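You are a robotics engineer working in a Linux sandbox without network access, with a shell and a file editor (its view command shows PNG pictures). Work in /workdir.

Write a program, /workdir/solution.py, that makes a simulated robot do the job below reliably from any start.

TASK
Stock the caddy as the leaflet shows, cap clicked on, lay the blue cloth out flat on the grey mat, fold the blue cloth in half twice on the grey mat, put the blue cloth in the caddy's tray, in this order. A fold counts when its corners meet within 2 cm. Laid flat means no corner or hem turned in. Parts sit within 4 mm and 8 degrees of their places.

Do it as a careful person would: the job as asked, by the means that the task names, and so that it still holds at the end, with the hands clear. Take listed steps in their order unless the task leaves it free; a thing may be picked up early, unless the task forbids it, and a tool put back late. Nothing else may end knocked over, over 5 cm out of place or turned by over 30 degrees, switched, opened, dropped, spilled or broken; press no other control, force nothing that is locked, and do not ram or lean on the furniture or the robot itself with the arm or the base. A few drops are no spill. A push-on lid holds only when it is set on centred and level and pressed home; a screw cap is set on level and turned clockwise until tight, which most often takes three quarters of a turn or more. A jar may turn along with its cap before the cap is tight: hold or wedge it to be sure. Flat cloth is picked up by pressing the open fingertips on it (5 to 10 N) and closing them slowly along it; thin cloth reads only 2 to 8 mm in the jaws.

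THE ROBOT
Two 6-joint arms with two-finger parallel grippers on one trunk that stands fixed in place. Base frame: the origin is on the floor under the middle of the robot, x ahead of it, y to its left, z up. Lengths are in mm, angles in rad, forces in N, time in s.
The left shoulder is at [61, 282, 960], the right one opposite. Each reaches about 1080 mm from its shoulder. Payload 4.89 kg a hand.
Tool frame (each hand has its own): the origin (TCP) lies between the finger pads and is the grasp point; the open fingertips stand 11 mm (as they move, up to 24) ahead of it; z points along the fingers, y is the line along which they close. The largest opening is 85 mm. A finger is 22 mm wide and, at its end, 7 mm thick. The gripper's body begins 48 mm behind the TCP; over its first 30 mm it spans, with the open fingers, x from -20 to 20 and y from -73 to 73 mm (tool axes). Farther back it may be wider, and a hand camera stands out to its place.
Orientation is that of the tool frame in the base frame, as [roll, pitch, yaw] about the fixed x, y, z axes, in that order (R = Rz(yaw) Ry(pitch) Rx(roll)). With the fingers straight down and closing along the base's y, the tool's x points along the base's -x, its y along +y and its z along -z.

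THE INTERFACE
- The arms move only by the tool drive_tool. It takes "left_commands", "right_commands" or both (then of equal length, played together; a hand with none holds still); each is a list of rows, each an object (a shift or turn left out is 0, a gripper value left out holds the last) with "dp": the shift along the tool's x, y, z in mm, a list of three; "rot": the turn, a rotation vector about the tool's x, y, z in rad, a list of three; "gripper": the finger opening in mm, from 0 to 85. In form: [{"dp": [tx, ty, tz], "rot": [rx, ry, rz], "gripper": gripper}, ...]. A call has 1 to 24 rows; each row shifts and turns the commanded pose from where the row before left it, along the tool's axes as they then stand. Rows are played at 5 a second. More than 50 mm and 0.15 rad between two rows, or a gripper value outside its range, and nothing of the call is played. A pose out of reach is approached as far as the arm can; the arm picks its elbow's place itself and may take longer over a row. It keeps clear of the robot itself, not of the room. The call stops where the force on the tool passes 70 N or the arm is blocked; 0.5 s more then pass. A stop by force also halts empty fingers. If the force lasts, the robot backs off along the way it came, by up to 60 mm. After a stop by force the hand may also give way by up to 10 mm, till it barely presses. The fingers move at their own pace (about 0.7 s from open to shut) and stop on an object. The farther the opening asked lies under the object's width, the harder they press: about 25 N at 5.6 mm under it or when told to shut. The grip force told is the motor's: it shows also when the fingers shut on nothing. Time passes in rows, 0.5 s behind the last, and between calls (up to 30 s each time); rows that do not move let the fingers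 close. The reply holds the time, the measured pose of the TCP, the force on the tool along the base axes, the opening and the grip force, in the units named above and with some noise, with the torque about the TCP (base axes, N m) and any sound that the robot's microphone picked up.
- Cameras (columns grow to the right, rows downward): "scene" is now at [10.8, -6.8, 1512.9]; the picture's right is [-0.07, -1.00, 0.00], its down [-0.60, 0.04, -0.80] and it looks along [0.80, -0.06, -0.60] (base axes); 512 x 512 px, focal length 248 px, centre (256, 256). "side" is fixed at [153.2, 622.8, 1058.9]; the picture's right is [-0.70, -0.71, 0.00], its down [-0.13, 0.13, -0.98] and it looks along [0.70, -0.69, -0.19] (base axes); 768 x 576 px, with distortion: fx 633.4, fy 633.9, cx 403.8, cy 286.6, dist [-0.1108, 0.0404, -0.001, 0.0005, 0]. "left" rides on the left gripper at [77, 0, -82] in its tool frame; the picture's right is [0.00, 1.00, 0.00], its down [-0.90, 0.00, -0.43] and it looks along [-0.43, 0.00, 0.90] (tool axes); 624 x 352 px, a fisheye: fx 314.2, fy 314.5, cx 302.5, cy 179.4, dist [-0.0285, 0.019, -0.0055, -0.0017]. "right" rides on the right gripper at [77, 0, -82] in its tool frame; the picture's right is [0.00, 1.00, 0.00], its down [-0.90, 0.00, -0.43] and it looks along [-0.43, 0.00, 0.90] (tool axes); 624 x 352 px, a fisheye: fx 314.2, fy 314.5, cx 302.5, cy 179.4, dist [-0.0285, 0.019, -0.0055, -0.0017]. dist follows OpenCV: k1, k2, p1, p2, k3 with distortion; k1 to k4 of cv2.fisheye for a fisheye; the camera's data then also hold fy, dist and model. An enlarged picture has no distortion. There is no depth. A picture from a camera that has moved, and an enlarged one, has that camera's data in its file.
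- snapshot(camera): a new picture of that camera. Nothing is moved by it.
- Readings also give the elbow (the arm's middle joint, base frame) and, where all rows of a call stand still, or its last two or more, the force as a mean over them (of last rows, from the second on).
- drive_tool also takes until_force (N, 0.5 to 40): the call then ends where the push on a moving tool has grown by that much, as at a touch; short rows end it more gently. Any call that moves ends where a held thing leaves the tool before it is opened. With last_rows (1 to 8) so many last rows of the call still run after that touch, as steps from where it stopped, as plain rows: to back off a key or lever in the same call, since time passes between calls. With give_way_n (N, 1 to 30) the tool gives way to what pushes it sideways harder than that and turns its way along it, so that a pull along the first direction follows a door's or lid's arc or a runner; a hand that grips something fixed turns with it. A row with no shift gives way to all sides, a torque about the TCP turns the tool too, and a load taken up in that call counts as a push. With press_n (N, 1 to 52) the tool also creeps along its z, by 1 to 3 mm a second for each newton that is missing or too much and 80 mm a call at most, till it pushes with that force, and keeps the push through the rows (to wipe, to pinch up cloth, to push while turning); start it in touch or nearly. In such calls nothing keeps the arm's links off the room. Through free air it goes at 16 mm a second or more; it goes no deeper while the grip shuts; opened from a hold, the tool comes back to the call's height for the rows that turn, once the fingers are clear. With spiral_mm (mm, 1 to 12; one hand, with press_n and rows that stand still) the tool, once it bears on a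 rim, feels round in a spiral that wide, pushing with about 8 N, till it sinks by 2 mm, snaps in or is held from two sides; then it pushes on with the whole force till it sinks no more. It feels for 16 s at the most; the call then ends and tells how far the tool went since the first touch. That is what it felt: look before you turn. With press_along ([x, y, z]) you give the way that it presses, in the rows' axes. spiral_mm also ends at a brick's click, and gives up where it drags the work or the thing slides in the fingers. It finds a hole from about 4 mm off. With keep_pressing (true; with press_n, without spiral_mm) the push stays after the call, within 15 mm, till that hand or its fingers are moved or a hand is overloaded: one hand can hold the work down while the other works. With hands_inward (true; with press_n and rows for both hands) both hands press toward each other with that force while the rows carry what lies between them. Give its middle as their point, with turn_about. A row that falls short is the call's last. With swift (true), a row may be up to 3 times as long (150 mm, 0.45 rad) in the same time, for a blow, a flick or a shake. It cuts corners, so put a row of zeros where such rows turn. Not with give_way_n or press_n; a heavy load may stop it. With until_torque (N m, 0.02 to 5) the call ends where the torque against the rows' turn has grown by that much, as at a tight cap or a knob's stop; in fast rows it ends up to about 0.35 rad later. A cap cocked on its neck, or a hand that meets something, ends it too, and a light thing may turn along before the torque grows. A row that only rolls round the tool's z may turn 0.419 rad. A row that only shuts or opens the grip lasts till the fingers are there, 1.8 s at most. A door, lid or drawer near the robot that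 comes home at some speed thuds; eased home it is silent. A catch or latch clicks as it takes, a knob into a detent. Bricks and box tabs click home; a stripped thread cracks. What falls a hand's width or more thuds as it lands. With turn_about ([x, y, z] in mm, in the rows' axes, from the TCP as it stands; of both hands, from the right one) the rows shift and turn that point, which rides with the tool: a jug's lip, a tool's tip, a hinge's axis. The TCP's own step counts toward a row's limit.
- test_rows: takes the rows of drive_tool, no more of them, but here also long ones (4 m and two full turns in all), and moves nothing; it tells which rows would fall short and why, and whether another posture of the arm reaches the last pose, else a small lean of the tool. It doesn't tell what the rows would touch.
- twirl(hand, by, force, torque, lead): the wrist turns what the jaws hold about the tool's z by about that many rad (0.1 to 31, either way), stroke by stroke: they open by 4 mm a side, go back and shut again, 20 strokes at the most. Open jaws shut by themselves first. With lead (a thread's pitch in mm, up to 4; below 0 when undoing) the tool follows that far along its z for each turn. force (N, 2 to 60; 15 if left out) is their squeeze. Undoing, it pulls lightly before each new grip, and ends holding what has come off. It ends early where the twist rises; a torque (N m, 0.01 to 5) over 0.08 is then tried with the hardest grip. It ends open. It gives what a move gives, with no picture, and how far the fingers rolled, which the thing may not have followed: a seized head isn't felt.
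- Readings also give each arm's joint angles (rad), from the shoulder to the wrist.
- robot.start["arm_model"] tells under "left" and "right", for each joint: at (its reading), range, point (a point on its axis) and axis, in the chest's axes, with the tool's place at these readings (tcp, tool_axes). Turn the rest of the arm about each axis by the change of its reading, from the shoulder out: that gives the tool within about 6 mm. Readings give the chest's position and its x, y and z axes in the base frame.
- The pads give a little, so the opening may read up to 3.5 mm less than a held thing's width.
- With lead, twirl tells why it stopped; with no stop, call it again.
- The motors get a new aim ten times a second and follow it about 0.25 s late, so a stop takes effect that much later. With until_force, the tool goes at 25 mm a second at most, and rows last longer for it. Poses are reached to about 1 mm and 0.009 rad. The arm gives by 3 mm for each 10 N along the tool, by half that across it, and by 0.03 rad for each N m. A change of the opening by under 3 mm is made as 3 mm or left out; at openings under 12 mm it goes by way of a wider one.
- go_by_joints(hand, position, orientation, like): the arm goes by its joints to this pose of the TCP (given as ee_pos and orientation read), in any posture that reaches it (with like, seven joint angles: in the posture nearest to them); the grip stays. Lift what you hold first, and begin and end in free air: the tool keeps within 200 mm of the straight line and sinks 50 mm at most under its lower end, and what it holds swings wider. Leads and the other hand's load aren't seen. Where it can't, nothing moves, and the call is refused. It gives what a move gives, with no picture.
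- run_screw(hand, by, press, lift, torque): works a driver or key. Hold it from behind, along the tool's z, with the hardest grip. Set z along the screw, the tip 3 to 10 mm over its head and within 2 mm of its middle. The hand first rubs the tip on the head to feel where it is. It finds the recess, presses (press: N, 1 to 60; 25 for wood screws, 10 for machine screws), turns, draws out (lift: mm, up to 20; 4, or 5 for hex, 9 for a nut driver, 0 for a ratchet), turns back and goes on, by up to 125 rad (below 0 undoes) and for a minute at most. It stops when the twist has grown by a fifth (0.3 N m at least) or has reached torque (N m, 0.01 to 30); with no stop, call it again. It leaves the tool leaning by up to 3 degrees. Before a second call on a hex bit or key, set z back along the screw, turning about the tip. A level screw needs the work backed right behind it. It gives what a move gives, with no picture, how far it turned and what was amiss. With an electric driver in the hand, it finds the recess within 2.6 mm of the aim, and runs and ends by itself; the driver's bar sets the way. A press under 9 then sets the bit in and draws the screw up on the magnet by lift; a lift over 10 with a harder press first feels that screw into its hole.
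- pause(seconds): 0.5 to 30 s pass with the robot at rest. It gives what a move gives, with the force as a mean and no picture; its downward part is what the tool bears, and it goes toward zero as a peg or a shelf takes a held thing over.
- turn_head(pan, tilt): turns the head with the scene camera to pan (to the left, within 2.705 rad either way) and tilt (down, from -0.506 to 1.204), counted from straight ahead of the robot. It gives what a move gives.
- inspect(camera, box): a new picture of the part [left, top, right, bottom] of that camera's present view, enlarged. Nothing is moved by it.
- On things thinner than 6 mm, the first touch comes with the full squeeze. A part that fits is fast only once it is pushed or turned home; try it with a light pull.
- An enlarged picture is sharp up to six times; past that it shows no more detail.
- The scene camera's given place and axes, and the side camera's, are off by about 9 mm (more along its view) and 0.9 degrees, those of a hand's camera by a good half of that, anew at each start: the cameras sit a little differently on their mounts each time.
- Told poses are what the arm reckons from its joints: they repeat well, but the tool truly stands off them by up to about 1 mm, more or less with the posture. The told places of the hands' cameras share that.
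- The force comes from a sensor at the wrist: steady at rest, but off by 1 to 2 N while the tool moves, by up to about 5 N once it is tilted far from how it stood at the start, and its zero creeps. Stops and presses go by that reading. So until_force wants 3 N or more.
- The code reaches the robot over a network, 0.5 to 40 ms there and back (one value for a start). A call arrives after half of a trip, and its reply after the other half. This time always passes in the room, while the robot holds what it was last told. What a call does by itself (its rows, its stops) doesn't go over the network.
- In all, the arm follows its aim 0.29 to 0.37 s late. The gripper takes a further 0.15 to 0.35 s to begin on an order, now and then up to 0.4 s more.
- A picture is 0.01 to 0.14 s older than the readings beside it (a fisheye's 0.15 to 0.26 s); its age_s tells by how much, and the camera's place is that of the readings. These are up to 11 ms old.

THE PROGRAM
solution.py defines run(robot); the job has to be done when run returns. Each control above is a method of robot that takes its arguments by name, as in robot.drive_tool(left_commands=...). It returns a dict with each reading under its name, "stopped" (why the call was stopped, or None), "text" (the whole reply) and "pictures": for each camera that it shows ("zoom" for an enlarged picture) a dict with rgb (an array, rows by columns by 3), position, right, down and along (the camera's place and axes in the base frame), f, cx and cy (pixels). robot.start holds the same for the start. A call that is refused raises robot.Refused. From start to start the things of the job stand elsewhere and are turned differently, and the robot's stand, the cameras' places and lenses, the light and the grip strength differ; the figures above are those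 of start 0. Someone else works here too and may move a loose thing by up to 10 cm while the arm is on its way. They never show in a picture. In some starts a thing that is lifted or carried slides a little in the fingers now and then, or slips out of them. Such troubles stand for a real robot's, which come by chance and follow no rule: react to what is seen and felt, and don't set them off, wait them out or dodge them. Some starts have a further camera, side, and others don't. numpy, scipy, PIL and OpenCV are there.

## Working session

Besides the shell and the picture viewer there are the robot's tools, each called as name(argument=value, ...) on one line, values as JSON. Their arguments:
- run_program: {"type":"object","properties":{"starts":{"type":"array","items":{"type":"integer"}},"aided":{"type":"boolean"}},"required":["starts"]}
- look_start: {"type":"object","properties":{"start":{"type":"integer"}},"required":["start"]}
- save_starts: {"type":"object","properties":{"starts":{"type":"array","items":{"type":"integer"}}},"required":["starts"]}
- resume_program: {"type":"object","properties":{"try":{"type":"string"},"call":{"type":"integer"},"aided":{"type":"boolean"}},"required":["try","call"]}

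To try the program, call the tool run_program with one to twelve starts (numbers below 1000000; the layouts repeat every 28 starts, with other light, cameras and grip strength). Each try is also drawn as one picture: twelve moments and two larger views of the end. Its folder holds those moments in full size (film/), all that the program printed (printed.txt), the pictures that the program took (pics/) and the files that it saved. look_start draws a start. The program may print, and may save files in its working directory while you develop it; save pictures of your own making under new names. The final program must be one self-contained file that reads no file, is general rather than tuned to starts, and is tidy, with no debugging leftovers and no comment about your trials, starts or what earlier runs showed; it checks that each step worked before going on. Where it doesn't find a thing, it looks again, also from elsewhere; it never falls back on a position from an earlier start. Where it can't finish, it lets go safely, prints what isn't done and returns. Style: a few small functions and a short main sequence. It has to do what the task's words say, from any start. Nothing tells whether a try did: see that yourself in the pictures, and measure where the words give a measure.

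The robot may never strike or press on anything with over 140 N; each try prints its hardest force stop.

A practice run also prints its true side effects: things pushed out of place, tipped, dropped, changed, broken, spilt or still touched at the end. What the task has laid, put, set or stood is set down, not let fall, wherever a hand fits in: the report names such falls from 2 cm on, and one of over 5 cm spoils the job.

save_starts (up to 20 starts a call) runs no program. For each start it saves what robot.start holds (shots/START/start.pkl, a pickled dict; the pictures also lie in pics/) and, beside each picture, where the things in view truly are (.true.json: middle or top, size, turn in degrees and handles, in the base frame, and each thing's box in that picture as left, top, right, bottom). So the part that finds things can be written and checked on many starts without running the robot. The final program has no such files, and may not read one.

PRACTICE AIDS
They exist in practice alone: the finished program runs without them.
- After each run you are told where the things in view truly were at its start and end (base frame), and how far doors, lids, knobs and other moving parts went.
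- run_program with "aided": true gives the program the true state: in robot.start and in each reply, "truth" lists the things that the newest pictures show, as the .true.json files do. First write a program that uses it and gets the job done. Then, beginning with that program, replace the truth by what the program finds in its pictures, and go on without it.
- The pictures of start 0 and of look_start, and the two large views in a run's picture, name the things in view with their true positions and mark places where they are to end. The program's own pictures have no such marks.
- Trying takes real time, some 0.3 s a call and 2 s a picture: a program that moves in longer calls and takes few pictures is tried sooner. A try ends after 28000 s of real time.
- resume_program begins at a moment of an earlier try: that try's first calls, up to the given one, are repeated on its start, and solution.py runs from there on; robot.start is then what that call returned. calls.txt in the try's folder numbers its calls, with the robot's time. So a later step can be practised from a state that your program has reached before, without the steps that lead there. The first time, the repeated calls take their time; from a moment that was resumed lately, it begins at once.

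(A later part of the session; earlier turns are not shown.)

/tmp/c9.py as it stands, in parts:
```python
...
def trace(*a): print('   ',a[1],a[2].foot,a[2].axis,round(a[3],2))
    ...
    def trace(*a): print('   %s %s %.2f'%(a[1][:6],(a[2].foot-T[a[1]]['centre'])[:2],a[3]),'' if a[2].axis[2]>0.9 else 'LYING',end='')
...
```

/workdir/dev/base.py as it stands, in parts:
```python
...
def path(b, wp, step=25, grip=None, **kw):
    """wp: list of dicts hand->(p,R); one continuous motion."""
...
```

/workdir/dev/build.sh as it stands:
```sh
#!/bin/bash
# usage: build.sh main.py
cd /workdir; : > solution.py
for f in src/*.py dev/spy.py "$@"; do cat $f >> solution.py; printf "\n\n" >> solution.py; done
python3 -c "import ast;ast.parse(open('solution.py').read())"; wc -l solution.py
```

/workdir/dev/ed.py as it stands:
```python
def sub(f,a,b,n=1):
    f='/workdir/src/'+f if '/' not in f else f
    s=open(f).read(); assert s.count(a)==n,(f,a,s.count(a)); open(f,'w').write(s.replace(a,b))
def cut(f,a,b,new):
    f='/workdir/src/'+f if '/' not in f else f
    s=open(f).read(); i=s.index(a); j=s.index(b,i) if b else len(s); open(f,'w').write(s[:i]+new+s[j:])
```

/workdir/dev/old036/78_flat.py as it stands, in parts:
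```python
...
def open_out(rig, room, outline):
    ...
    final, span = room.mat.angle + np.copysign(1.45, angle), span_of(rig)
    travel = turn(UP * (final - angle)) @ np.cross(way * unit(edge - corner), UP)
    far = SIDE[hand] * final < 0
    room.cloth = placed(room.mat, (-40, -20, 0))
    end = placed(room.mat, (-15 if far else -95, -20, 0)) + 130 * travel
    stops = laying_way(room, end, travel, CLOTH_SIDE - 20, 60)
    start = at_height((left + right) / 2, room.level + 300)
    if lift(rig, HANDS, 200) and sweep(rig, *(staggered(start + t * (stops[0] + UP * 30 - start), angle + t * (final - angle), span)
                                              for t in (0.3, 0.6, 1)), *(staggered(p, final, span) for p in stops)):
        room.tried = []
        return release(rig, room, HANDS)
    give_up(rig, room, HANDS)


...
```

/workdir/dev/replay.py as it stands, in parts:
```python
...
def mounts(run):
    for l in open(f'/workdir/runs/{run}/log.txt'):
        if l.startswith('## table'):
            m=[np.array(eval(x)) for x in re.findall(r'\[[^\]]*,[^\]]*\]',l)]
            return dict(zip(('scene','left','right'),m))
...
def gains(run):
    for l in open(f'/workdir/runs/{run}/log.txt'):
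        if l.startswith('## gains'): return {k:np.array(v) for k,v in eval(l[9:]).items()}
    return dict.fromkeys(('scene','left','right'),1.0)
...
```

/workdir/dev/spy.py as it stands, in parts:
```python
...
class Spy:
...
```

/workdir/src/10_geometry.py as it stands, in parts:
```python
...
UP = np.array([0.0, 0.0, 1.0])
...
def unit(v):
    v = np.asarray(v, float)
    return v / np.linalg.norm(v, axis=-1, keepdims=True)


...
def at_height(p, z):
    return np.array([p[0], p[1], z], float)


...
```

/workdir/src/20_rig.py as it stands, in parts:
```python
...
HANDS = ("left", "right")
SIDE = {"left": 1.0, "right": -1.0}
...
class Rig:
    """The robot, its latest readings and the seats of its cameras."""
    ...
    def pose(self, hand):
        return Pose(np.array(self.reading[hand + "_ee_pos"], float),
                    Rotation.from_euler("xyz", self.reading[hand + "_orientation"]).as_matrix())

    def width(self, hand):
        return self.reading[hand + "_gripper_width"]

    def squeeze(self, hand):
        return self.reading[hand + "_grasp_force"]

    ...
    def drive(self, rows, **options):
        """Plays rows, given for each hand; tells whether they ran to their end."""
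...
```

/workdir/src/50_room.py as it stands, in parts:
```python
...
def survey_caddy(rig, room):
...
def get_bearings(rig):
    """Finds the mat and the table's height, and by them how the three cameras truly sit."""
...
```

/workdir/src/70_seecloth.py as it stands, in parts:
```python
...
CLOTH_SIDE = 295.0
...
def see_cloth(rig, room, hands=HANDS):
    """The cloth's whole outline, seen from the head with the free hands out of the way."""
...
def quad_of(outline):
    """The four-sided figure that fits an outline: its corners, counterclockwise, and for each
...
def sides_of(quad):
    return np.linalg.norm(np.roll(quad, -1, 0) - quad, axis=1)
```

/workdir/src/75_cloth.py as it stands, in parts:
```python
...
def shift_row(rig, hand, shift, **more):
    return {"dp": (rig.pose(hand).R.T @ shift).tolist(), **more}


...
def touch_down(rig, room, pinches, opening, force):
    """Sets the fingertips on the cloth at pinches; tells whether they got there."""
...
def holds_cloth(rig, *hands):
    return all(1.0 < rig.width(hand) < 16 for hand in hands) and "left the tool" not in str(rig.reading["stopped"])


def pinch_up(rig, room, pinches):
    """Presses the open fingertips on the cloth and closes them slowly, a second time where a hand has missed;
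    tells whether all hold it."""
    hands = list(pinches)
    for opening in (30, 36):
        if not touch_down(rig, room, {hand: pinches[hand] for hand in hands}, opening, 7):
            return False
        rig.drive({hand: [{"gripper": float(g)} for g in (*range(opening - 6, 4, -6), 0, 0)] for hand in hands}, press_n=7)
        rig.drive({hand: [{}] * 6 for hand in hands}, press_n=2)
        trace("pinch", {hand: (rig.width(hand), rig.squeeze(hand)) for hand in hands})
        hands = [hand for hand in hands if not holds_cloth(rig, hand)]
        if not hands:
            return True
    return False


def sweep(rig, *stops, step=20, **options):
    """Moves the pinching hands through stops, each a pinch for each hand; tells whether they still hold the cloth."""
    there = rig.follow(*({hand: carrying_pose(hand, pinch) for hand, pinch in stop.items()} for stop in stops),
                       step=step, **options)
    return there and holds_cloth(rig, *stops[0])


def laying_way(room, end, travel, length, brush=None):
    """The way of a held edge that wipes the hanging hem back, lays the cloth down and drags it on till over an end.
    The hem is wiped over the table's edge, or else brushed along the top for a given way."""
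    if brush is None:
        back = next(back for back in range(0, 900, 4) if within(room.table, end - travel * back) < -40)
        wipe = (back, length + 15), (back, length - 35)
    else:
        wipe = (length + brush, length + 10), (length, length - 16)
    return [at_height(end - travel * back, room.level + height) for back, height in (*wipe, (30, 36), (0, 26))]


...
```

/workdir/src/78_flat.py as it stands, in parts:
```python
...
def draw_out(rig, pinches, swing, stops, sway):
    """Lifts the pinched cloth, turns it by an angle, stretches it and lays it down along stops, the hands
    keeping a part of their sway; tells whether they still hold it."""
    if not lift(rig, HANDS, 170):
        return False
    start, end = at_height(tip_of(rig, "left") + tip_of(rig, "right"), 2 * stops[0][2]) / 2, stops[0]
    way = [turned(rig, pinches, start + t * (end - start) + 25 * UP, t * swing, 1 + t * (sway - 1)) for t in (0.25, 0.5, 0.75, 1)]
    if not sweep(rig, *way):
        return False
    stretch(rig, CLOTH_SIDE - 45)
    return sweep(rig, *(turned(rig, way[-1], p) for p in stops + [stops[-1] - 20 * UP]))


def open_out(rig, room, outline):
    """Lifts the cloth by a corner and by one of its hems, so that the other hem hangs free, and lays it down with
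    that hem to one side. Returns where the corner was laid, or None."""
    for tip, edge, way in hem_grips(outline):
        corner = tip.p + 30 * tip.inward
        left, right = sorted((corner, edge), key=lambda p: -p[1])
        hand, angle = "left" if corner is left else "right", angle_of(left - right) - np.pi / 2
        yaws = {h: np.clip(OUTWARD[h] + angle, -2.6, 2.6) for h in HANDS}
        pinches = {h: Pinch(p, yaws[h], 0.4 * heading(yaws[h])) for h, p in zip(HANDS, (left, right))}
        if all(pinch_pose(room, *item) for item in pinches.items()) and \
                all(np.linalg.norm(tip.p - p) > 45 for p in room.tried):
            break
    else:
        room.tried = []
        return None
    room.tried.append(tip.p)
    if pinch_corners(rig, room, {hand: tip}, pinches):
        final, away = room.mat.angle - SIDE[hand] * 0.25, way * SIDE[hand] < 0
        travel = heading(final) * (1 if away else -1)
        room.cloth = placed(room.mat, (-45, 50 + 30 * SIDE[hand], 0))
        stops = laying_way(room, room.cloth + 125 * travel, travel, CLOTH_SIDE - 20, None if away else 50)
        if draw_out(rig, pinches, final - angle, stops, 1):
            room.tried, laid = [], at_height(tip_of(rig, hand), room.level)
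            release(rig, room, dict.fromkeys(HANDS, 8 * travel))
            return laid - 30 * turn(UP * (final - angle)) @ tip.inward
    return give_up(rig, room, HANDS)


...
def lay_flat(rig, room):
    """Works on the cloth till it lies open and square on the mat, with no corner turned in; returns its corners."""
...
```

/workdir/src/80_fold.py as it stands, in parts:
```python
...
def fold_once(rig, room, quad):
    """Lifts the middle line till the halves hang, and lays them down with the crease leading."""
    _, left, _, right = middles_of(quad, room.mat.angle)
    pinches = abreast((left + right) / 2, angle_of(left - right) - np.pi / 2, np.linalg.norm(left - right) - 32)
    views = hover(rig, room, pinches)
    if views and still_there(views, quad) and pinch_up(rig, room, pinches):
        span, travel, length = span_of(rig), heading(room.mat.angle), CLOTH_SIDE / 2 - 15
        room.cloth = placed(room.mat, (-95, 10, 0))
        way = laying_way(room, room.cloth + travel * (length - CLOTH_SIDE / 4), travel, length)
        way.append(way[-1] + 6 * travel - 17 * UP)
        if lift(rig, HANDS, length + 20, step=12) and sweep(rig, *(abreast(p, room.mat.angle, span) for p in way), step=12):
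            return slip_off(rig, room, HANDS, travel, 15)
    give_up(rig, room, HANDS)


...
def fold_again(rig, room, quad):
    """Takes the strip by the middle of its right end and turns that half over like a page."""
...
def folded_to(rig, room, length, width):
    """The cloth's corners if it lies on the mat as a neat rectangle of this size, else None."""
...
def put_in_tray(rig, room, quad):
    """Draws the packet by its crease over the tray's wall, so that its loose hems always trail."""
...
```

View /tmp/a.png

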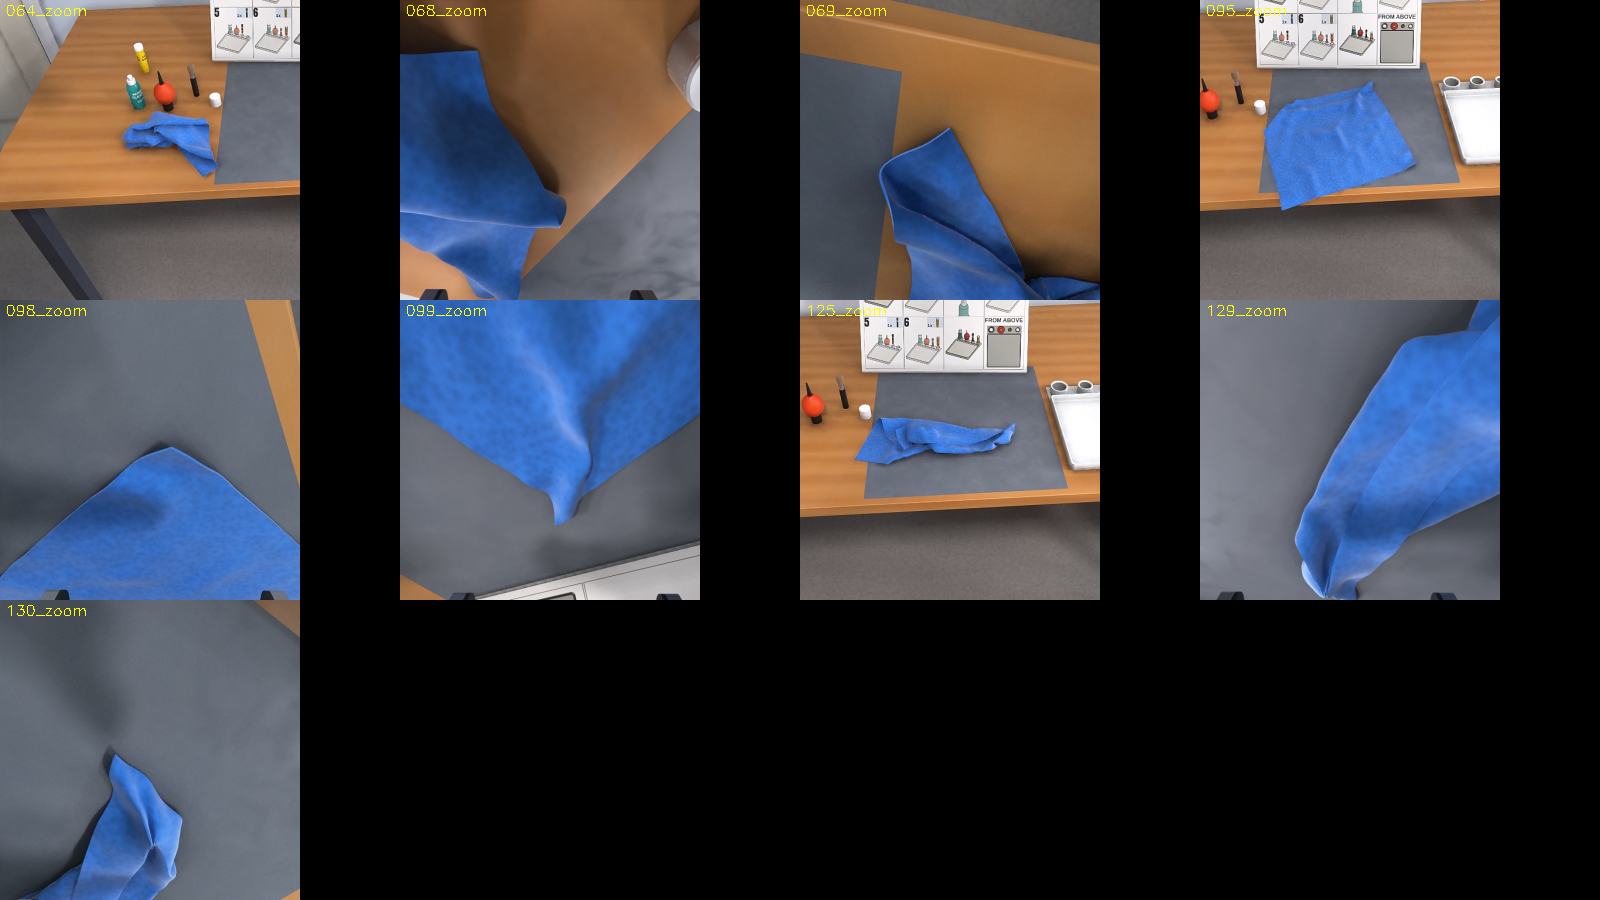

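```bash
cd /workdir; cat runs/039_start5/log.txt | cut -c1-260 | sed -n '58,82p'
```

```text
32 148.5 drive right=9 left=9 press_n=7 l[918.2, -89.9, 766.9] F[0.3, 1.4, 7.4] w30.0 g0.5 r[688.5, -144.1, 766.2] F[1.1, -0.6, 6.1] w30.0 g0.8
      T blue cloth [[768.0, -2.0, 742.0], [[586.0, 102.0, 734.0], [675.0, -169.0, 751.0], [949.0, -102.0, 753.0], [824.0, 87.0, 741.0]], 0.91, 753.0]
33 151.3 drive right=6 left=6 press_n=7 l[917.2, -90.7, 767.6] F[0.4, 0.4, 7.7] w2.4 g42.2 r[689.6, -143.4, 766.5] F[2.8, 0.3, 8.1] w1.5 g36.9
      T blue cloth [[770.0, -6.0, 743.0], [[587.0, 98.0, 737.0], [692.0, -169.0, 749.0], [945.0, -106.0, 759.0], [829.0, 82.0, 741.0]], 0.84, 759.0]
34 153.1 drive right=6 left=6 press_n=2 l[915.7, -90.0, 767.6] F[0.6, -0.6, 3.0] w2.4 g42.1 r[688.9, -144.3, 766.7] F[4.0, 2.1, 4.0] w1.5 g37.0
      T blue cloth [[770.0, -5.0, 743.0], [[587.0, 98.0, 737.0], [691.0, -169.0, 748.0], [943.0, -105.0, 759.0], [829.0, 82.0, 741.0]], 0.83, 759.0]
## pinch {'right': (1.5, 37.0), 'left': (2.4, 42.1)}
35 155.5 drive left=9 right=9 l[914.7, -88.1, 941.5] F[2.5, -0.1, -0.1] w2.0 g42.2 r[688.3, -144.9, 934.0] F[1.3, 0.3, -0.7] w1.3 g36.8
      T blue cloth [[796.0, -67.0, 813.0], [[632.0, 0.0, 741.0], [695.0, -170.0, 897.0], [943.0, -104.0, 936.0], [868.0, -20.0, 741.0]], 0.5, 936.0]
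36 161.0 drive right=24 left=24 l[574.2, 82.1, 1061.5] F[-0.2, -0.1, -0.2] w2.4 g41.9 r[538.9, -148.4, 1063.9] F[-0.1, 0.2, -0.6] w0.4 g32.5
      T blue cloth [[544.0, -28.0, 925.0], [[564.0, -162.0, 768.0], [572.0, -158.0, 1039.0], [593.0, 98.0, 1041.0], [531.0, 117.0, 805.0]], 0.13, 1051.0]
37 162.1 drive right=2 left=2 l[538.8, 93.0, 1061.6] F[-0.1, 0.5, -0.4] w2.4 g42.1 r[528.0, -142.4, 1063.4] F[0.3, 0.2, 0.0] w0.4 g32.1
      T blue cloth [[519.0, -22.0, 926.0], [[538.0, -156.0, 768.0], [563.0, -151.0, 1038.0], [556.0, 110.0, 1041.0], [488.0, 118.0, 807.0]], 0.13, 1052.0]
## pinch give up ['left']
38 163.6 drive right=19 r[543.1, -214.9, 1071.1] F[0.0, 0.5, -0.2] w0.0 g22.9 !! stopped in row 5 (right hand): the held thing left the tool; the commanded pose is now the measured one |  {'stopped in row 5 (right hand)': 'the held thing left the tool; the com
      T blue cloth [[514.0, 60.0, 872.0], [[505.0, 70.0, 679.0], [582.0, 38.0, 816.0], [556.0, 110.0, 1040.0], [486.0, 109.0, 800.0]], 0.14, 1050.0]
39 169.0 drive left=24 l[794.0, 65.9, 946.2] F[2.1, -0.3, 1.3] w2.4 g41.3
      T blue cloth [[770.0, 74.0, 796.0], [[707.0, 178.0, 741.0], [843.0, 47.0, 741.0], [811.0, 72.0, 920.0], [762.0, 118.0, 743.0]], 0.21, 942.0]
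40 172.2 drive left=13 l[794.0, -121.6, 792.0] F[2.4, 0.6, 0.6] w2.4 g41.9
      T blue cloth [[775.0, 11.0, 754.0], [[727.0, 179.0, 741.0], [843.0, 32.0, 741.0], [811.0, -115.0, 766.0], [773.0, 93.0, 778.0]], 0.33, 789.0]
41 174.2 drive left=7 press_n=5 l[793.4, -123.9, 787.2] F[2.4, 1.1, 1.2] w2.4 g41.7
      T blue cloth [[775.0, 9.0, 753.0], [[729.0, 178.0, 741.0], [843.0, 31.0, 741.0], [810.0, -117.0, 761.0], [774.0, 91.0, 778.0]], 0.34, 784.0]
42 177.6 drive left=11 press_n=5 l[793.7, -127.2, 779.1] F[2.3, 0.7, 1.6] w33.6 g0.2
      T blue cloth [[775.0, 9.0, 750.0], [[729.0, 178.0, 741.0], [843.0, 31.0, 741.0], [809.0, -174.0, 746.0], [775.0, 90.0, 778.0]], 0.35, 783.0]
43 178.8 drive left=3 l[793.5, -126.9, 824.4] F[2.4, 0.5, 1.7] w33.6 g0.1
```

```bash
cd /workdir; cat > /tmp/e.py <<'E'
import sys; sys.path.insert(0,'dev')
from ed import *
cut('75_cloth.py','def pinch_up(','def sweep(','''def pinch_up(rig, room, pinches):
    """Presses both hands' open fingertips on the cloth and closes them slowly, a second time where a hand has
    missed; tells whether both hold it. The hands draw together by as much as they gather between them."""
    hands, line = HANDS, unit(at_height(pinches["left"].p - pinches["right"].p, 0))
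    for opening in (30, 36):
        if not touch_down(rig, room, {hand: pinches[hand] for hand in hands}, opening, 7):
            return False
        steps = range(opening - 6, -1, -6)
        closer = {hand: -3 * SIDE[hand] * abs(rig.pose(hand).R[:, 1] @ line) * line for hand in hands}
        rig.drive({hand: [shift_row(rig, hand, closer[hand], gripper=float(g)) for g in steps] + [{"gripper": 0}] for hand in hands}, press_n=7)
        rig.drive({hand: [{}] * 6 for hand in hands}, press_n=2)
        trace("pinch", {hand: (rig.width(hand), rig.squeeze(hand)) for hand in hands})
        firm = 0.93 * max(map(rig.squeeze, HANDS))
        hands = [hand for hand in hands if not holds_cloth(rig, hand) or rig.width(hand) < 1.8 and rig.squeeze(hand) < firm]
        if not hands:
            return True
    return holds_cloth(rig, *HANDS)


''')
sub('75_cloth.py','(30, 36), (0, 26))]','(30, 36), (0, 26), (0, 6))]')
sub('78_flat.py','for p in stops + [stops[-1] - 20 * UP]))','for p in stops))')
sub('78_flat.py','SIDE[hand] * 0.25, way','SIDE[hand] * 0.12, way')
sub('78_flat.py','(-45, 50 + 30 * SIDE[hand], 0)','(-40, 30, 0)')
sub('80_fold.py','way.append(way[-1] + 6 * travel - 17 * UP)','way[-1] += 6 * travel + 3 * UP')
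E
python3 /tmp/e.py
cat > /tmp/m4.py <<'E'
V = {"rounds": 6, "press": 11, "tilt": 1.0, "inset": 30, "drag": 20}
def cloth_job(rig, room):
    fold_once(rig, room, lay_flat(rig, room))
    quad = folded_to(rig, room, CLOTH_SIDE, CLOTH_SIDE / 2)
    if quad is None: return
    fold_again(rig, room, quad)
    quad = folded_to(rig, room, CLOTH_SIDE / 2, CLOTH_SIDE / 2)
    if quad is None: return
    put_in_tray(rig, room, quad)
    outline = see_cloth(rig, room); quad, strays = quad_of(outline)
    trace("tray", sides_of(quad), strays)
    print("done", rig.reading["time_s"])
def run(robot):
    rig = Rig(Spy(robot))
    k = int(round(abs(robot.start["left_ee_pos"][0]) * 10)) % 2
    V.update(({"inset": 30, "drag": 20}, {"inset": 36, "drag": 26})[k])
    try:
        room = get_bearings(rig)
        trace("table", rig.mounts["scene"].round(5).tolist(), rig.mounts["left"].round(5).tolist(), rig.mounts["right"].round(5).tolist())
        trace("gains", {k: np.round(v, 3).tolist() for k, v in rig.gains.items()})
        trace("flat variant", V)
        survey_caddy(rig, room)
        room.cloth = room.mat.centre + [-50, 300, 0]
        cloth_job(rig, room)
    except Trouble as e:
        print("trouble", e)
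E
bash dev/build.sh /tmp/m4.py
```

```text
1642 solution.py
```

run_program(starts=[1,5,8,10,12,13,15,16,17,21,23,24], aided=true)

```text
start 1: the program ran to its end; ended at 416 s after 193 calls; force stops 0; side effects: none; picture: runs/040_start1/film.png
truly, at the start (base frame, mm): screen cleaner middle [1001.0, 185.0, 786.0], turned -68.0 degrees; dust blower middle [864.0, 264.0, 796.0], turned -91.0 degrees; lens brush middle [948.0, 209.0, 787.0], turned -77.0 degrees; swab tube middle [855.0, 364.0, 781.0], turned -53.0 degrees; sprayer cap middle [856.0, 199.0, 753.0], turned -101.0 degrees; blue cloth middle [756.0, 256.0, 757.0], its own corners [[801.0, 354.0, 741.0], [755.0, 279.0, 741.0], [644.0, 172.0, 741.0], [820.0, 243.0, 741.0]], 21% lying open; grey mat top [825.0, -50.0, 740.0], turned -90.0 degrees; caddy's tray top [775.0, -372.0, 744.0], turned -90.0 degrees; screen care caddy middle [800.0, -372.0, 753.0], turned -90.0 degrees
truly, at the end (base frame, mm): screen cleaner middle [1001.0, 185.0, 786.0], turned -68.0 degrees; dust blower middle [864.0, 264.0, 796.0], turned -91.0 degrees; lens brush middle [948.0, 209.0, 787.0], turned -77.0 degrees; swab tube middle [855.0, 364.0, 781.0], turned -53.0 degrees; sprayer cap middle [856.0, 199.0, 753.0], turned -101.0 degrees; blue cloth middle [771.0, 27.0, 753.0], its own corners [[731.0, 100.0, 741.0], [682.0, 84.0, 742.0], [817.0, -146.0, 742.0], [771.0, 98.0, 756.0]], 29% lying open; grey mat top [825.0, -50.0, 740.0], turned -90.0 degrees; caddy's tray top [775.0, -372.0, 744.0], turned -90.0 degrees; screen care caddy middle [800.0, -372.0, 753.0], turned -90.0 degrees; leaflet middle [1112.0, -77.0, 873.0], turned -79.0 degrees
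trouble the cloth doesn't lie flat

start 5: the program ran to its end; ended at 409 s after 190 calls; force stops 0; side effects: none; picture: runs/040_start5/film.png
truly, at the start (base frame, mm): screen cleaner middle [871.0, 349.0, 786.0], turned -117.0 degrees; dust blower middle [857.0, 277.0, 796.0], turned -107.0 degrees; lens brush middle [900.0, 216.0, 787.0], turned -90.0 degrees; swab tube middle [1006.0, 361.0, 781.0], turned -85.0 degrees; sprayer cap middle [865.0, 166.0, 753.0], turned -99.0 degrees; blue cloth middle [756.0, 256.0, 757.0], its own corners [[801.0, 354.0, 741.0], [755.0, 279.0, 741.0], [644.0, 172.0, 741.0], [820.0, 243.0, 741.0]], 21% lying open; grey mat top [825.0, -50.0, 740.0], turned -90.0 degrees; caddy's tray top [775.0, -372.0, 744.0], turned -90.0 degrees; screen care caddy middle [800.0, -372.0, 753.0], turned -90.0 degrees
truly, at the end (base frame, mm): screen cleaner middle [871.0, 349.0, 786.0], turned -117.0 degrees; dust blower middle [857.0, 277.0, 796.0], turned -107.0 degrees; lens brush middle [900.0, 216.0, 787.0], turned -90.0 degrees; swab tube middle [1006.0, 361.0, 781.0], turned -85.0 degrees; sprayer cap middle [865.0, 166.0, 753.0], turned -99.0 degrees; blue cloth middle [781.0, -37.0, 745.0], its own corners [[637.0, 39.0, 741.0], [716.0, -44.0, 741.0], [912.0, -157.0, 753.0], [875.0, 46.0, 743.0]], 66% lying open; grey mat top [825.0, -50.0, 740.0], turned -90.0 degrees; caddy's tray top [775.0, -372.0, 744.0], turned -90.0 degrees; screen care caddy middle [800.0, -372.0, 753.0], turned -90.0 degrees
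trouble the cloth doesn't lie flat

start 8: the program ran to its end; ended at 420 s after 195 calls; force stops 0; side effects: none; picture: runs/040_start8/film.png
truly, at the start (base frame, mm): screen cleaner middle [841.0, 284.0, 786.0], turned -52.0 degrees; dust blower middle [947.0, 229.0, 796.0], turned -85.0 degrees; lens brush middle [868.0, 213.0, 787.0], turned -62.0 degrees; swab tube middle [917.0, 282.0, 781.0], turned -92.0 degrees; sprayer cap middle [823.0, 184.0, 753.0], turned -79.0 degrees; blue cloth middle [756.0, 256.0, 757.0], its own corners [[801.0, 354.0, 741.0], [755.0, 279.0, 741.0], [644.0, 172.0, 741.0], [820.0, 243.0, 741.0]], 21% lying open; grey mat top [825.0, -50.0, 740.0], turned -90.0 degrees; caddy's tray top [775.0, -372.0, 744.0], turned -90.0 degrees; screen care caddy middle [800.0, -372.0, 753.0], turned -90.0 degrees
truly, at the end (base frame, mm): screen cleaner middle [841.0, 284.0, 786.0], turned -52.0 degrees; dust blower middle [947.0, 229.0, 796.0], turned -85.0 degrees; lens brush middle [868.0, 213.0, 787.0], turned -62.0 degrees; swab tube middle [917.0, 282.0, 781.0], turned -92.0 degrees; sprayer cap middle [825.0, 181.0, 753.0], turned -76.0 degrees; blue cloth middle [788.0, 34.0, 753.0], its own corners [[820.0, -134.0, 741.0], [775.0, 68.0, 750.0], [764.0, 140.0, 741.0], [800.0, 130.0, 763.0]], 30% lying open; grey mat top [825.0, -50.0, 740.0], turned -90.0 degrees; caddy's tray top [775.0, -372.0, 744.0], turned -90.0 degrees; screen care caddy middle [800.0, -372.0, 753.0], turned -90.0 degrees; leaflet middle [1127.0, 37.0, 873.0], turned -102.0 degrees
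trouble the cloth doesn't lie flat

start 10: the program ran to its end; ended at 383 s after 194 calls; force stops 0; side effects: none; picture: runs/040_start10/film.png
truly, at the start (base frame, mm): screen cleaner middle [850.0, 239.0, 786.0], turned -103.0 degrees; dust blower middle [923.0, 257.0, 796.0], turned -53.0 degrees; lens brush middle [946.0, 166.0, 787.0], turned -95.0 degrees; swab tube middle [1038.0, 342.0, 781.0], turned -116.0 degrees; sprayer cap middle [884.0, 161.0, 753.0], turned -74.0 degrees; blue cloth middle [756.0, 256.0, 757.0], its own corners [[801.0, 354.0, 741.0], [755.0, 279.0, 741.0], [644.0, 172.0, 741.0], [820.0, 243.0, 741.0]], 21% lying open; grey mat top [825.0, -50.0, 740.0], turned -90.0 degrees; caddy's tray top [775.0, -372.0, 744.0], turned -90.0 degrees; screen care caddy middle [800.0, -372.0, 753.0], turned -90.0 degrees
truly, at the end (base frame, mm): screen cleaner middle [850.0, 239.0, 786.0], turned -103.0 degrees; dust blower middle [923.0, 257.0, 796.0], turned -53.0 degrees; lens brush middle [946.0, 166.0, 787.0], turned -95.0 degrees; swab tube middle [1038.0, 342.0, 781.0], turned -116.0 degrees; sprayer cap middle [884.0, 161.0, 753.0], turned -74.0 degrees; blue cloth middle [729.0, -52.0, 743.0], its own corners [[663.0, 100.0, 742.0], [672.0, -193.0, 748.0], [685.0, -211.0, 741.0], [640.0, 80.0, 744.0]], 51% lying open; grey mat top [825.0, -50.0, 740.0], turned -90.0 degrees; caddy's tray top [775.0, -372.0, 744.0], turned -90.0 degrees; screen care caddy middle [800.0, -372.0, 753.0], turned -90.0 degrees

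start 12: the program ran to its end; ended at 447 s after 217 calls; force stops 0; side effects: none; picture: runs/040_start12/film.png
truly, at the start (base frame, mm): screen cleaner middle [1013.0, 310.0, 786.0], turned -97.0 degrees; dust blower middle [940.0, 214.0, 796.0], turned -97.0 degrees; lens brush middle [869.0, 226.0, 787.0], turned -82.0 degrees; swab tube middle [901.0, 284.0, 781.0], turned -70.0 degrees; sprayer cap middle [840.0, 173.0, 753.0], turned -73.0 degrees; blue cloth middle [756.0, 256.0, 757.0], its own corners [[801.0, 354.0, 741.0], [755.0, 279.0, 741.0], [644.0, 172.0, 741.0], [820.0, 243.0, 741.0]], 21% lying open; grey mat top [825.0, -50.0, 740.0], turned -90.0 degrees; caddy's tray top [775.0, -372.0, 744.0], turned -90.0 degrees
truly, at the end (base frame, mm): screen cleaner middle [1013.0, 310.0, 786.0], turned -97.0 degrees; dust blower middle [940.0, 214.0, 796.0], turned -97.0 degrees; lens brush middle [869.0, 226.0, 787.0], turned -82.0 degrees; swab tube middle [901.0, 284.0, 781.0], turned -70.0 degrees; sprayer cap middle [840.0, 173.0, 753.0], turned -73.0 degrees; blue cloth middle [767.0, -378.0, 749.0], its own corners [[712.0, -302.0, 747.0], [694.0, -309.0, 746.0], [696.0, -305.0, 758.0], [694.0, -315.0, 745.0]], 26% lying open; grey mat top [825.0, -50.0, 740.0], turned -90.0 degrees; caddy's tray top [775.0, -372.0, 744.0], turned -90.0 degrees; screen care caddy middle [800.0, -372.0, 753.0], turned -90.0 degrees
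done 446.7

start 13: the program ran to its end; ended at 389 s after 189 calls; force stops 0; side effects: none; picture: runs/040_start13/film.png
truly, at the start (base frame, mm): screen cleaner middle [916.0, 299.0, 786.0], turned -79.0 degrees; dust blower middle [863.0, 237.0, 796.0], turned -76.0 degrees; lens brush middle [950.0, 206.0, 787.0], turned -115.0 degrees; swab tube middle [980.0, 343.0, 781.0], turned -63.0 degrees; sprayer cap middle [819.0, 174.0, 753.0], turned -65.0 degrees; blue cloth middle [756.0, 256.0, 757.0], its own corners [[801.0, 354.0, 741.0], [755.0, 279.0, 741.0], [644.0, 172.0, 741.0], [820.0, 243.0, 741.0]], 21% lying open; grey mat top [825.0, -50.0, 740.0], turned -90.0 degrees; caddy's tray top [775.0, -372.0, 744.0], turned -90.0 degrees; screen care caddy middle [800.0, -372.0, 753.0], turned -90.0 degrees
truly, at the end (base frame, mm): screen cleaner middle [916.0, 299.0, 786.0], turned -79.0 degrees; dust blower middle [863.0, 237.0, 796.0], turned -76.0 degrees; lens brush middle [950.0, 206.0, 787.0], turned -115.0 degrees; swab tube middle [980.0, 343.0, 781.0], turned -63.0 degrees; sprayer cap middle [812.0, 182.0, 753.0], turned -80.0 degrees; blue cloth middle [784.0, 22.0, 744.0], its own corners [[939.0, 155.0, 741.0], [750.0, 42.0, 741.0], [631.0, -111.0, 741.0], [860.0, -58.0, 741.0]], 80% lying open; grey mat top [825.0, -50.0, 740.0], turned -90.0 degrees; caddy's tray top [775.0, -372.0, 744.0], turned -90.0 degrees; screen care caddy middle [800.0, -372.0, 753.0], turned -90.0 degrees; leaflet middle [1084.0, 56.0, 873.0], turned -88.0 degrees
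trouble the cloth doesn't lie flat

start 15: the program ran to its end; ended at 392 s after 183 calls; force stops 0; side effects: none; picture: runs/040_start15/film.png
truly, at the start (base frame, mm): screen cleaner middle [866.0, 301.0, 786.0], turned -108.0 degrees; dust blower middle [1015.0, 248.0, 796.0], turned -104.0 degrees; lens brush middle [935.0, 163.0, 787.0], turned -90.0 degrees; swab tube middle [852.0, 244.0, 781.0], turned -81.0 degrees; sprayer cap middle [862.0, 166.0, 753.0], turned -72.0 degrees; blue cloth middle [756.0, 256.0, 757.0], its own corners [[801.0, 354.0, 741.0], [755.0, 279.0, 741.0], [644.0, 172.0, 741.0], [820.0, 243.0, 741.0]], 21% lying open; grey mat top [825.0, -50.0, 740.0], turned -90.0 degrees; caddy's tray top [775.0, -372.0, 744.0], turned -90.0 degrees; screen care caddy middle [800.0, -372.0, 753.0], turned -90.0 degrees
truly, at the end (base frame, mm): screen cleaner middle [866.0, 301.0, 786.0], turned -108.0 degrees; dust blower middle [1015.0, 248.0, 796.0], turned -104.0 degrees; lens brush middle [935.0, 163.0, 787.0], turned -90.0 degrees; swab tube middle [852.0, 244.0, 781.0], turned -81.0 degrees; sprayer cap middle [862.0, 166.0, 753.0], turned -73.0 degrees; blue cloth middle [843.0, -6.0, 749.0], its own corners [[877.0, 140.0, 741.0], [752.0, -36.0, 741.0], [939.0, -174.0, 741.0], [827.0, 50.0, 746.0]], 48% lying open; grey mat top [825.0, -50.0, 740.0], turned -90.0 degrees; caddy's tray top [775.0, -372.0, 744.0], turned -90.0 degrees; leaflet middle [1070.0, -37.0, 873.0], turned -88.0 degrees; screen care caddy middle [800.0, -372.0, 753.0], turned -90.0 degrees
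trouble the cloth doesn't lie flat

start 16: the program ran to its end; ended at 409 s after 189 calls; force stops 0; side effects: none; picture: runs/040_start16/film.png
truly, at the start (base frame, mm): screen cleaner middle [837.0, 293.0, 786.0], turned -98.0 degrees; dust blower middle [898.0, 281.0, 796.0], turned -104.0 degrees; lens brush middle [944.0, 192.0, 787.0], turned -86.0 degrees; swab tube middle [871.0, 369.0, 781.0], turned -53.0 degrees; sprayer cap middle [862.0, 179.0, 753.0], turned -121.0 degrees; blue cloth middle [756.0, 256.0, 757.0], its own corners [[801.0, 354.0, 741.0], [755.0, 279.0, 741.0], [644.0, 172.0, 741.0], [820.0, 243.0, 741.0]], 21% lying open; grey mat top [825.0, -50.0, 740.0], turned -90.0 degrees; caddy's tray top [775.0, -372.0, 744.0], turned -90.0 degrees; screen care caddy middle [800.0, -372.0, 753.0], turned -90.0 degrees
truly, at the end (base frame, mm): screen cleaner middle [837.0, 293.0, 786.0], turned -98.0 degrees; dust blower middle [898.0, 281.0, 796.0], turned -104.0 degrees; lens brush middle [944.0, 192.0, 787.0], turned -86.0 degrees; swab tube middle [871.0, 369.0, 781.0], turned -53.0 degrees; sprayer cap middle [862.0, 179.0, 753.0], turned -121.0 degrees; blue cloth middle [790.0, -31.0, 743.0], its own corners [[932.0, -178.0, 757.0], [916.0, 104.0, 741.0], [648.0, 119.0, 747.0], [650.0, -172.0, 742.0]], 93% lying open; grey mat top [825.0, -50.0, 740.0], turned -90.0 degrees; caddy's tray top [775.0, -372.0, 744.0], turned -90.0 degrees; leaflet middle [1117.0, 40.0, 873.0], turned -96.0 degrees; screen care caddy middle [800.0, -372.0, 753.0], turned -90.0 degrees
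trouble the cloth doesn't lie flat

start 17: the program ran to its end; ended at 392 s after 183 calls; force stops 0; side effects: none; picture: runs/040_start17/film.png
truly, at the start (base frame, mm): screen cleaner middle [840.0, 335.0, 786.0], turned -57.0 degrees; dust blower middle [1006.0, 187.0, 796.0], turned -88.0 degrees; lens brush middle [917.0, 214.0, 787.0], turned -105.0 degrees; swab tube middle [864.0, 236.0, 781.0], turned -101.0 degrees; sprayer cap middle [919.0, 164.0, 753.0], turned -65.0 degrees; blue cloth middle [756.0, 256.0, 757.0], its own corners [[801.0, 354.0, 741.0], [755.0, 279.0, 741.0], [644.0, 172.0, 741.0], [820.0, 243.0, 741.0]], 21% lying open; grey mat top [825.0, -50.0, 740.0], turned -90.0 degrees; caddy's tray top [775.0, -372.0, 744.0], turned -90.0 degrees; screen care caddy middle [800.0, -372.0, 753.0], turned -90.0 degrees
truly, at the end (base frame, mm): screen cleaner middle [840.0, 335.0, 786.0], turned -57.0 degrees; dust blower middle [1006.0, 187.0, 796.0], turned -88.0 degrees; lens brush middle [917.0, 214.0, 787.0], turned -105.0 degrees; swab tube middle [864.0, 236.0, 781.0], turned -101.0 degrees; sprayer cap middle [919.0, 164.0, 753.0], turned -65.0 degrees; blue cloth middle [786.0, -32.0, 742.0], its own corners [[643.0, 118.0, 745.0], [644.0, -171.0, 755.0], [932.0, -180.0, 748.0], [935.0, 113.0, 743.0]], 97% lying open; grey mat top [825.0, -50.0, 740.0], turned -90.0 degrees; caddy's tray top [775.0, -372.0, 744.0], turned -90.0 degrees; leaflet middle [1173.0, 34.0, 873.0], turned -96.0 degrees; screen care caddy middle [800.0, -372.0, 753.0], turned -90.0 degrees
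trouble the cloth doesn't lie flat

start 21: the program ran to its end; ended at 426 s after 203 calls; force stops 0; side effects: none; picture: runs/040_start21/film.png
truly, at the start (base frame, mm): screen cleaner middle [865.0, 265.0, 786.0], turned -121.0 degrees; dust blower middle [964.0, 250.0, 796.0], turned -74.0 degrees; lens brush middle [921.0, 162.0, 787.0], turned -79.0 degrees; swab tube middle [950.0, 346.0, 781.0], turned -96.0 degrees; sprayer cap middle [880.0, 183.0, 753.0], turned -98.0 degrees; blue cloth middle [756.0, 256.0, 757.0], its own corners [[801.0, 354.0, 741.0], [755.0, 279.0, 741.0], [644.0, 172.0, 741.0], [820.0, 243.0, 741.0]], 21% lying open; grey mat top [825.0, -50.0, 740.0], turned -90.0 degrees; caddy's tray top [775.0, -372.0, 744.0], turned -90.0 degrees; screen care caddy middle [800.0, -372.0, 753.0], turned -90.0 degrees
truly, at the end (base frame, mm): screen cleaner middle [865.0, 265.0, 786.0], turned -121.0 degrees; dust blower middle [964.0, 250.0, 796.0], turned -74.0 degrees; lens brush middle [921.0, 162.0, 787.0], turned -79.0 degrees; swab tube middle [950.0, 346.0, 781.0], turned -96.0 degrees; sprayer cap middle [880.0, 183.0, 753.0], turned -98.0 degrees; blue cloth middle [796.0, -17.0, 742.0], its own corners [[942.0, 132.0, 748.0], [647.0, 120.0, 745.0], [655.0, -170.0, 746.0], [935.0, -163.0, 746.0]], 97% lying open; grey mat top [825.0, -50.0, 740.0], turned -90.0 degrees; caddy's tray top [775.0, -372.0, 744.0], turned -90.0 degrees; leaflet middle [1160.0, -99.0, 873.0], turned -84.0 degrees; screen care caddy middle [800.0, -372.0, 753.0], turned -90.0 degrees
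trouble the cloth doesn't lie flat

start 23: the program ran to its end; ended at 338 s after 167 calls; force stops 0; side effects: none; picture: runs/040_start23/film.png
truly, at the start (base frame, mm): screen cleaner middle [908.0, 287.0, 786.0], turned -112.0 degrees; dust blower middle [1001.0, 167.0, 796.0], turned -100.0 degrees; lens brush middle [924.0, 210.0, 787.0], turned -84.0 degrees; swab tube middle [981.0, 360.0, 781.0], turned -69.0 degrees; sprayer cap middle [836.0, 222.0, 753.0], turned -82.0 degrees; blue cloth middle [756.0, 256.0, 757.0], its own corners [[801.0, 354.0, 741.0], [755.0, 279.0, 741.0], [644.0, 172.0, 741.0], [820.0, 243.0, 741.0]], 21% lying open; grey mat top [825.0, -50.0, 740.0], turned -90.0 degrees; caddy's tray top [775.0, -372.0, 744.0], turned -90.0 degrees; screen care caddy middle [800.0, -372.0, 753.0], turned -90.0 degrees
truly, at the end (base frame, mm): screen cleaner middle [908.0, 287.0, 786.0], turned -112.0 degrees; dust blower middle [1001.0, 167.0, 796.0], turned -100.0 degrees; lens brush middle [924.0, 210.0, 787.0], turned -84.0 degrees; swab tube middle [981.0, 360.0, 781.0], turned -69.0 degrees; sprayer cap middle [836.0, 222.0, 753.0], turned -82.0 degrees; blue cloth middle [731.0, -60.0, 743.0], its own corners [[665.0, -208.0, 741.0], [663.0, -205.0, 741.0], [666.0, 86.0, 741.0], [664.0, 79.0, 746.0]], 48% lying open; grey mat top [825.0, -50.0, 740.0], turned -90.0 degrees; caddy's tray top [775.0, -372.0, 744.0], turned -90.0 degrees; screen care caddy middle [800.0, -372.0, 753.0], turned -90.0 degrees

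start 24: the program ran to its end; ended at 418 s after 203 calls; force stops 0; side effects: none; picture: runs/040_start24/film.png
truly, at the start (base frame, mm): screen cleaner middle [972.0, 298.0, 786.0], turned -62.0 degrees; dust blower middle [905.0, 245.0, 796.0], turned -85.0 degrees; lens brush middle [935.0, 174.0, 787.0], turned -92.0 degrees; swab tube middle [859.0, 341.0, 781.0], turned -66.0 degrees; sprayer cap middle [835.0, 171.0, 753.0], turned -85.0 degrees; blue cloth middle [756.0, 256.0, 757.0], its own corners [[801.0, 354.0, 741.0], [755.0, 279.0, 741.0], [644.0, 172.0, 741.0], [820.0, 243.0, 741.0]], 21% lying open; grey mat top [825.0, -50.0, 740.0], turned -90.0 degrees; caddy's tray top [775.0, -372.0, 744.0], turned -90.0 degrees; screen care caddy middle [800.0, -372.0, 753.0], turned -90.0 degrees
truly, at the end (base frame, mm): screen cleaner middle [972.0, 298.0, 786.0], turned -62.0 degrees; dust blower middle [905.0, 245.0, 796.0], turned -85.0 degrees; lens brush middle [935.0, 174.0, 787.0], turned -92.0 degrees; swab tube middle [859.0, 341.0, 781.0], turned -66.0 degrees; sprayer cap middle [835.0, 171.0, 753.0], turned -85.0 degrees; blue cloth middle [762.0, -379.0, 749.0], its own corners [[693.0, -305.0, 747.0], [690.0, -310.0, 750.0], [691.0, -309.0, 752.0], [690.0, -320.0, 757.0]], 26% lying open; grey mat top [825.0, -50.0, 740.0], turned -90.0 degrees; caddy's tray top [775.0, -372.0, 744.0], turned -90.0 degrees; screen care caddy middle [800.0, -372.0, 753.0], turned -90.0 degrees
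done 418.2
```

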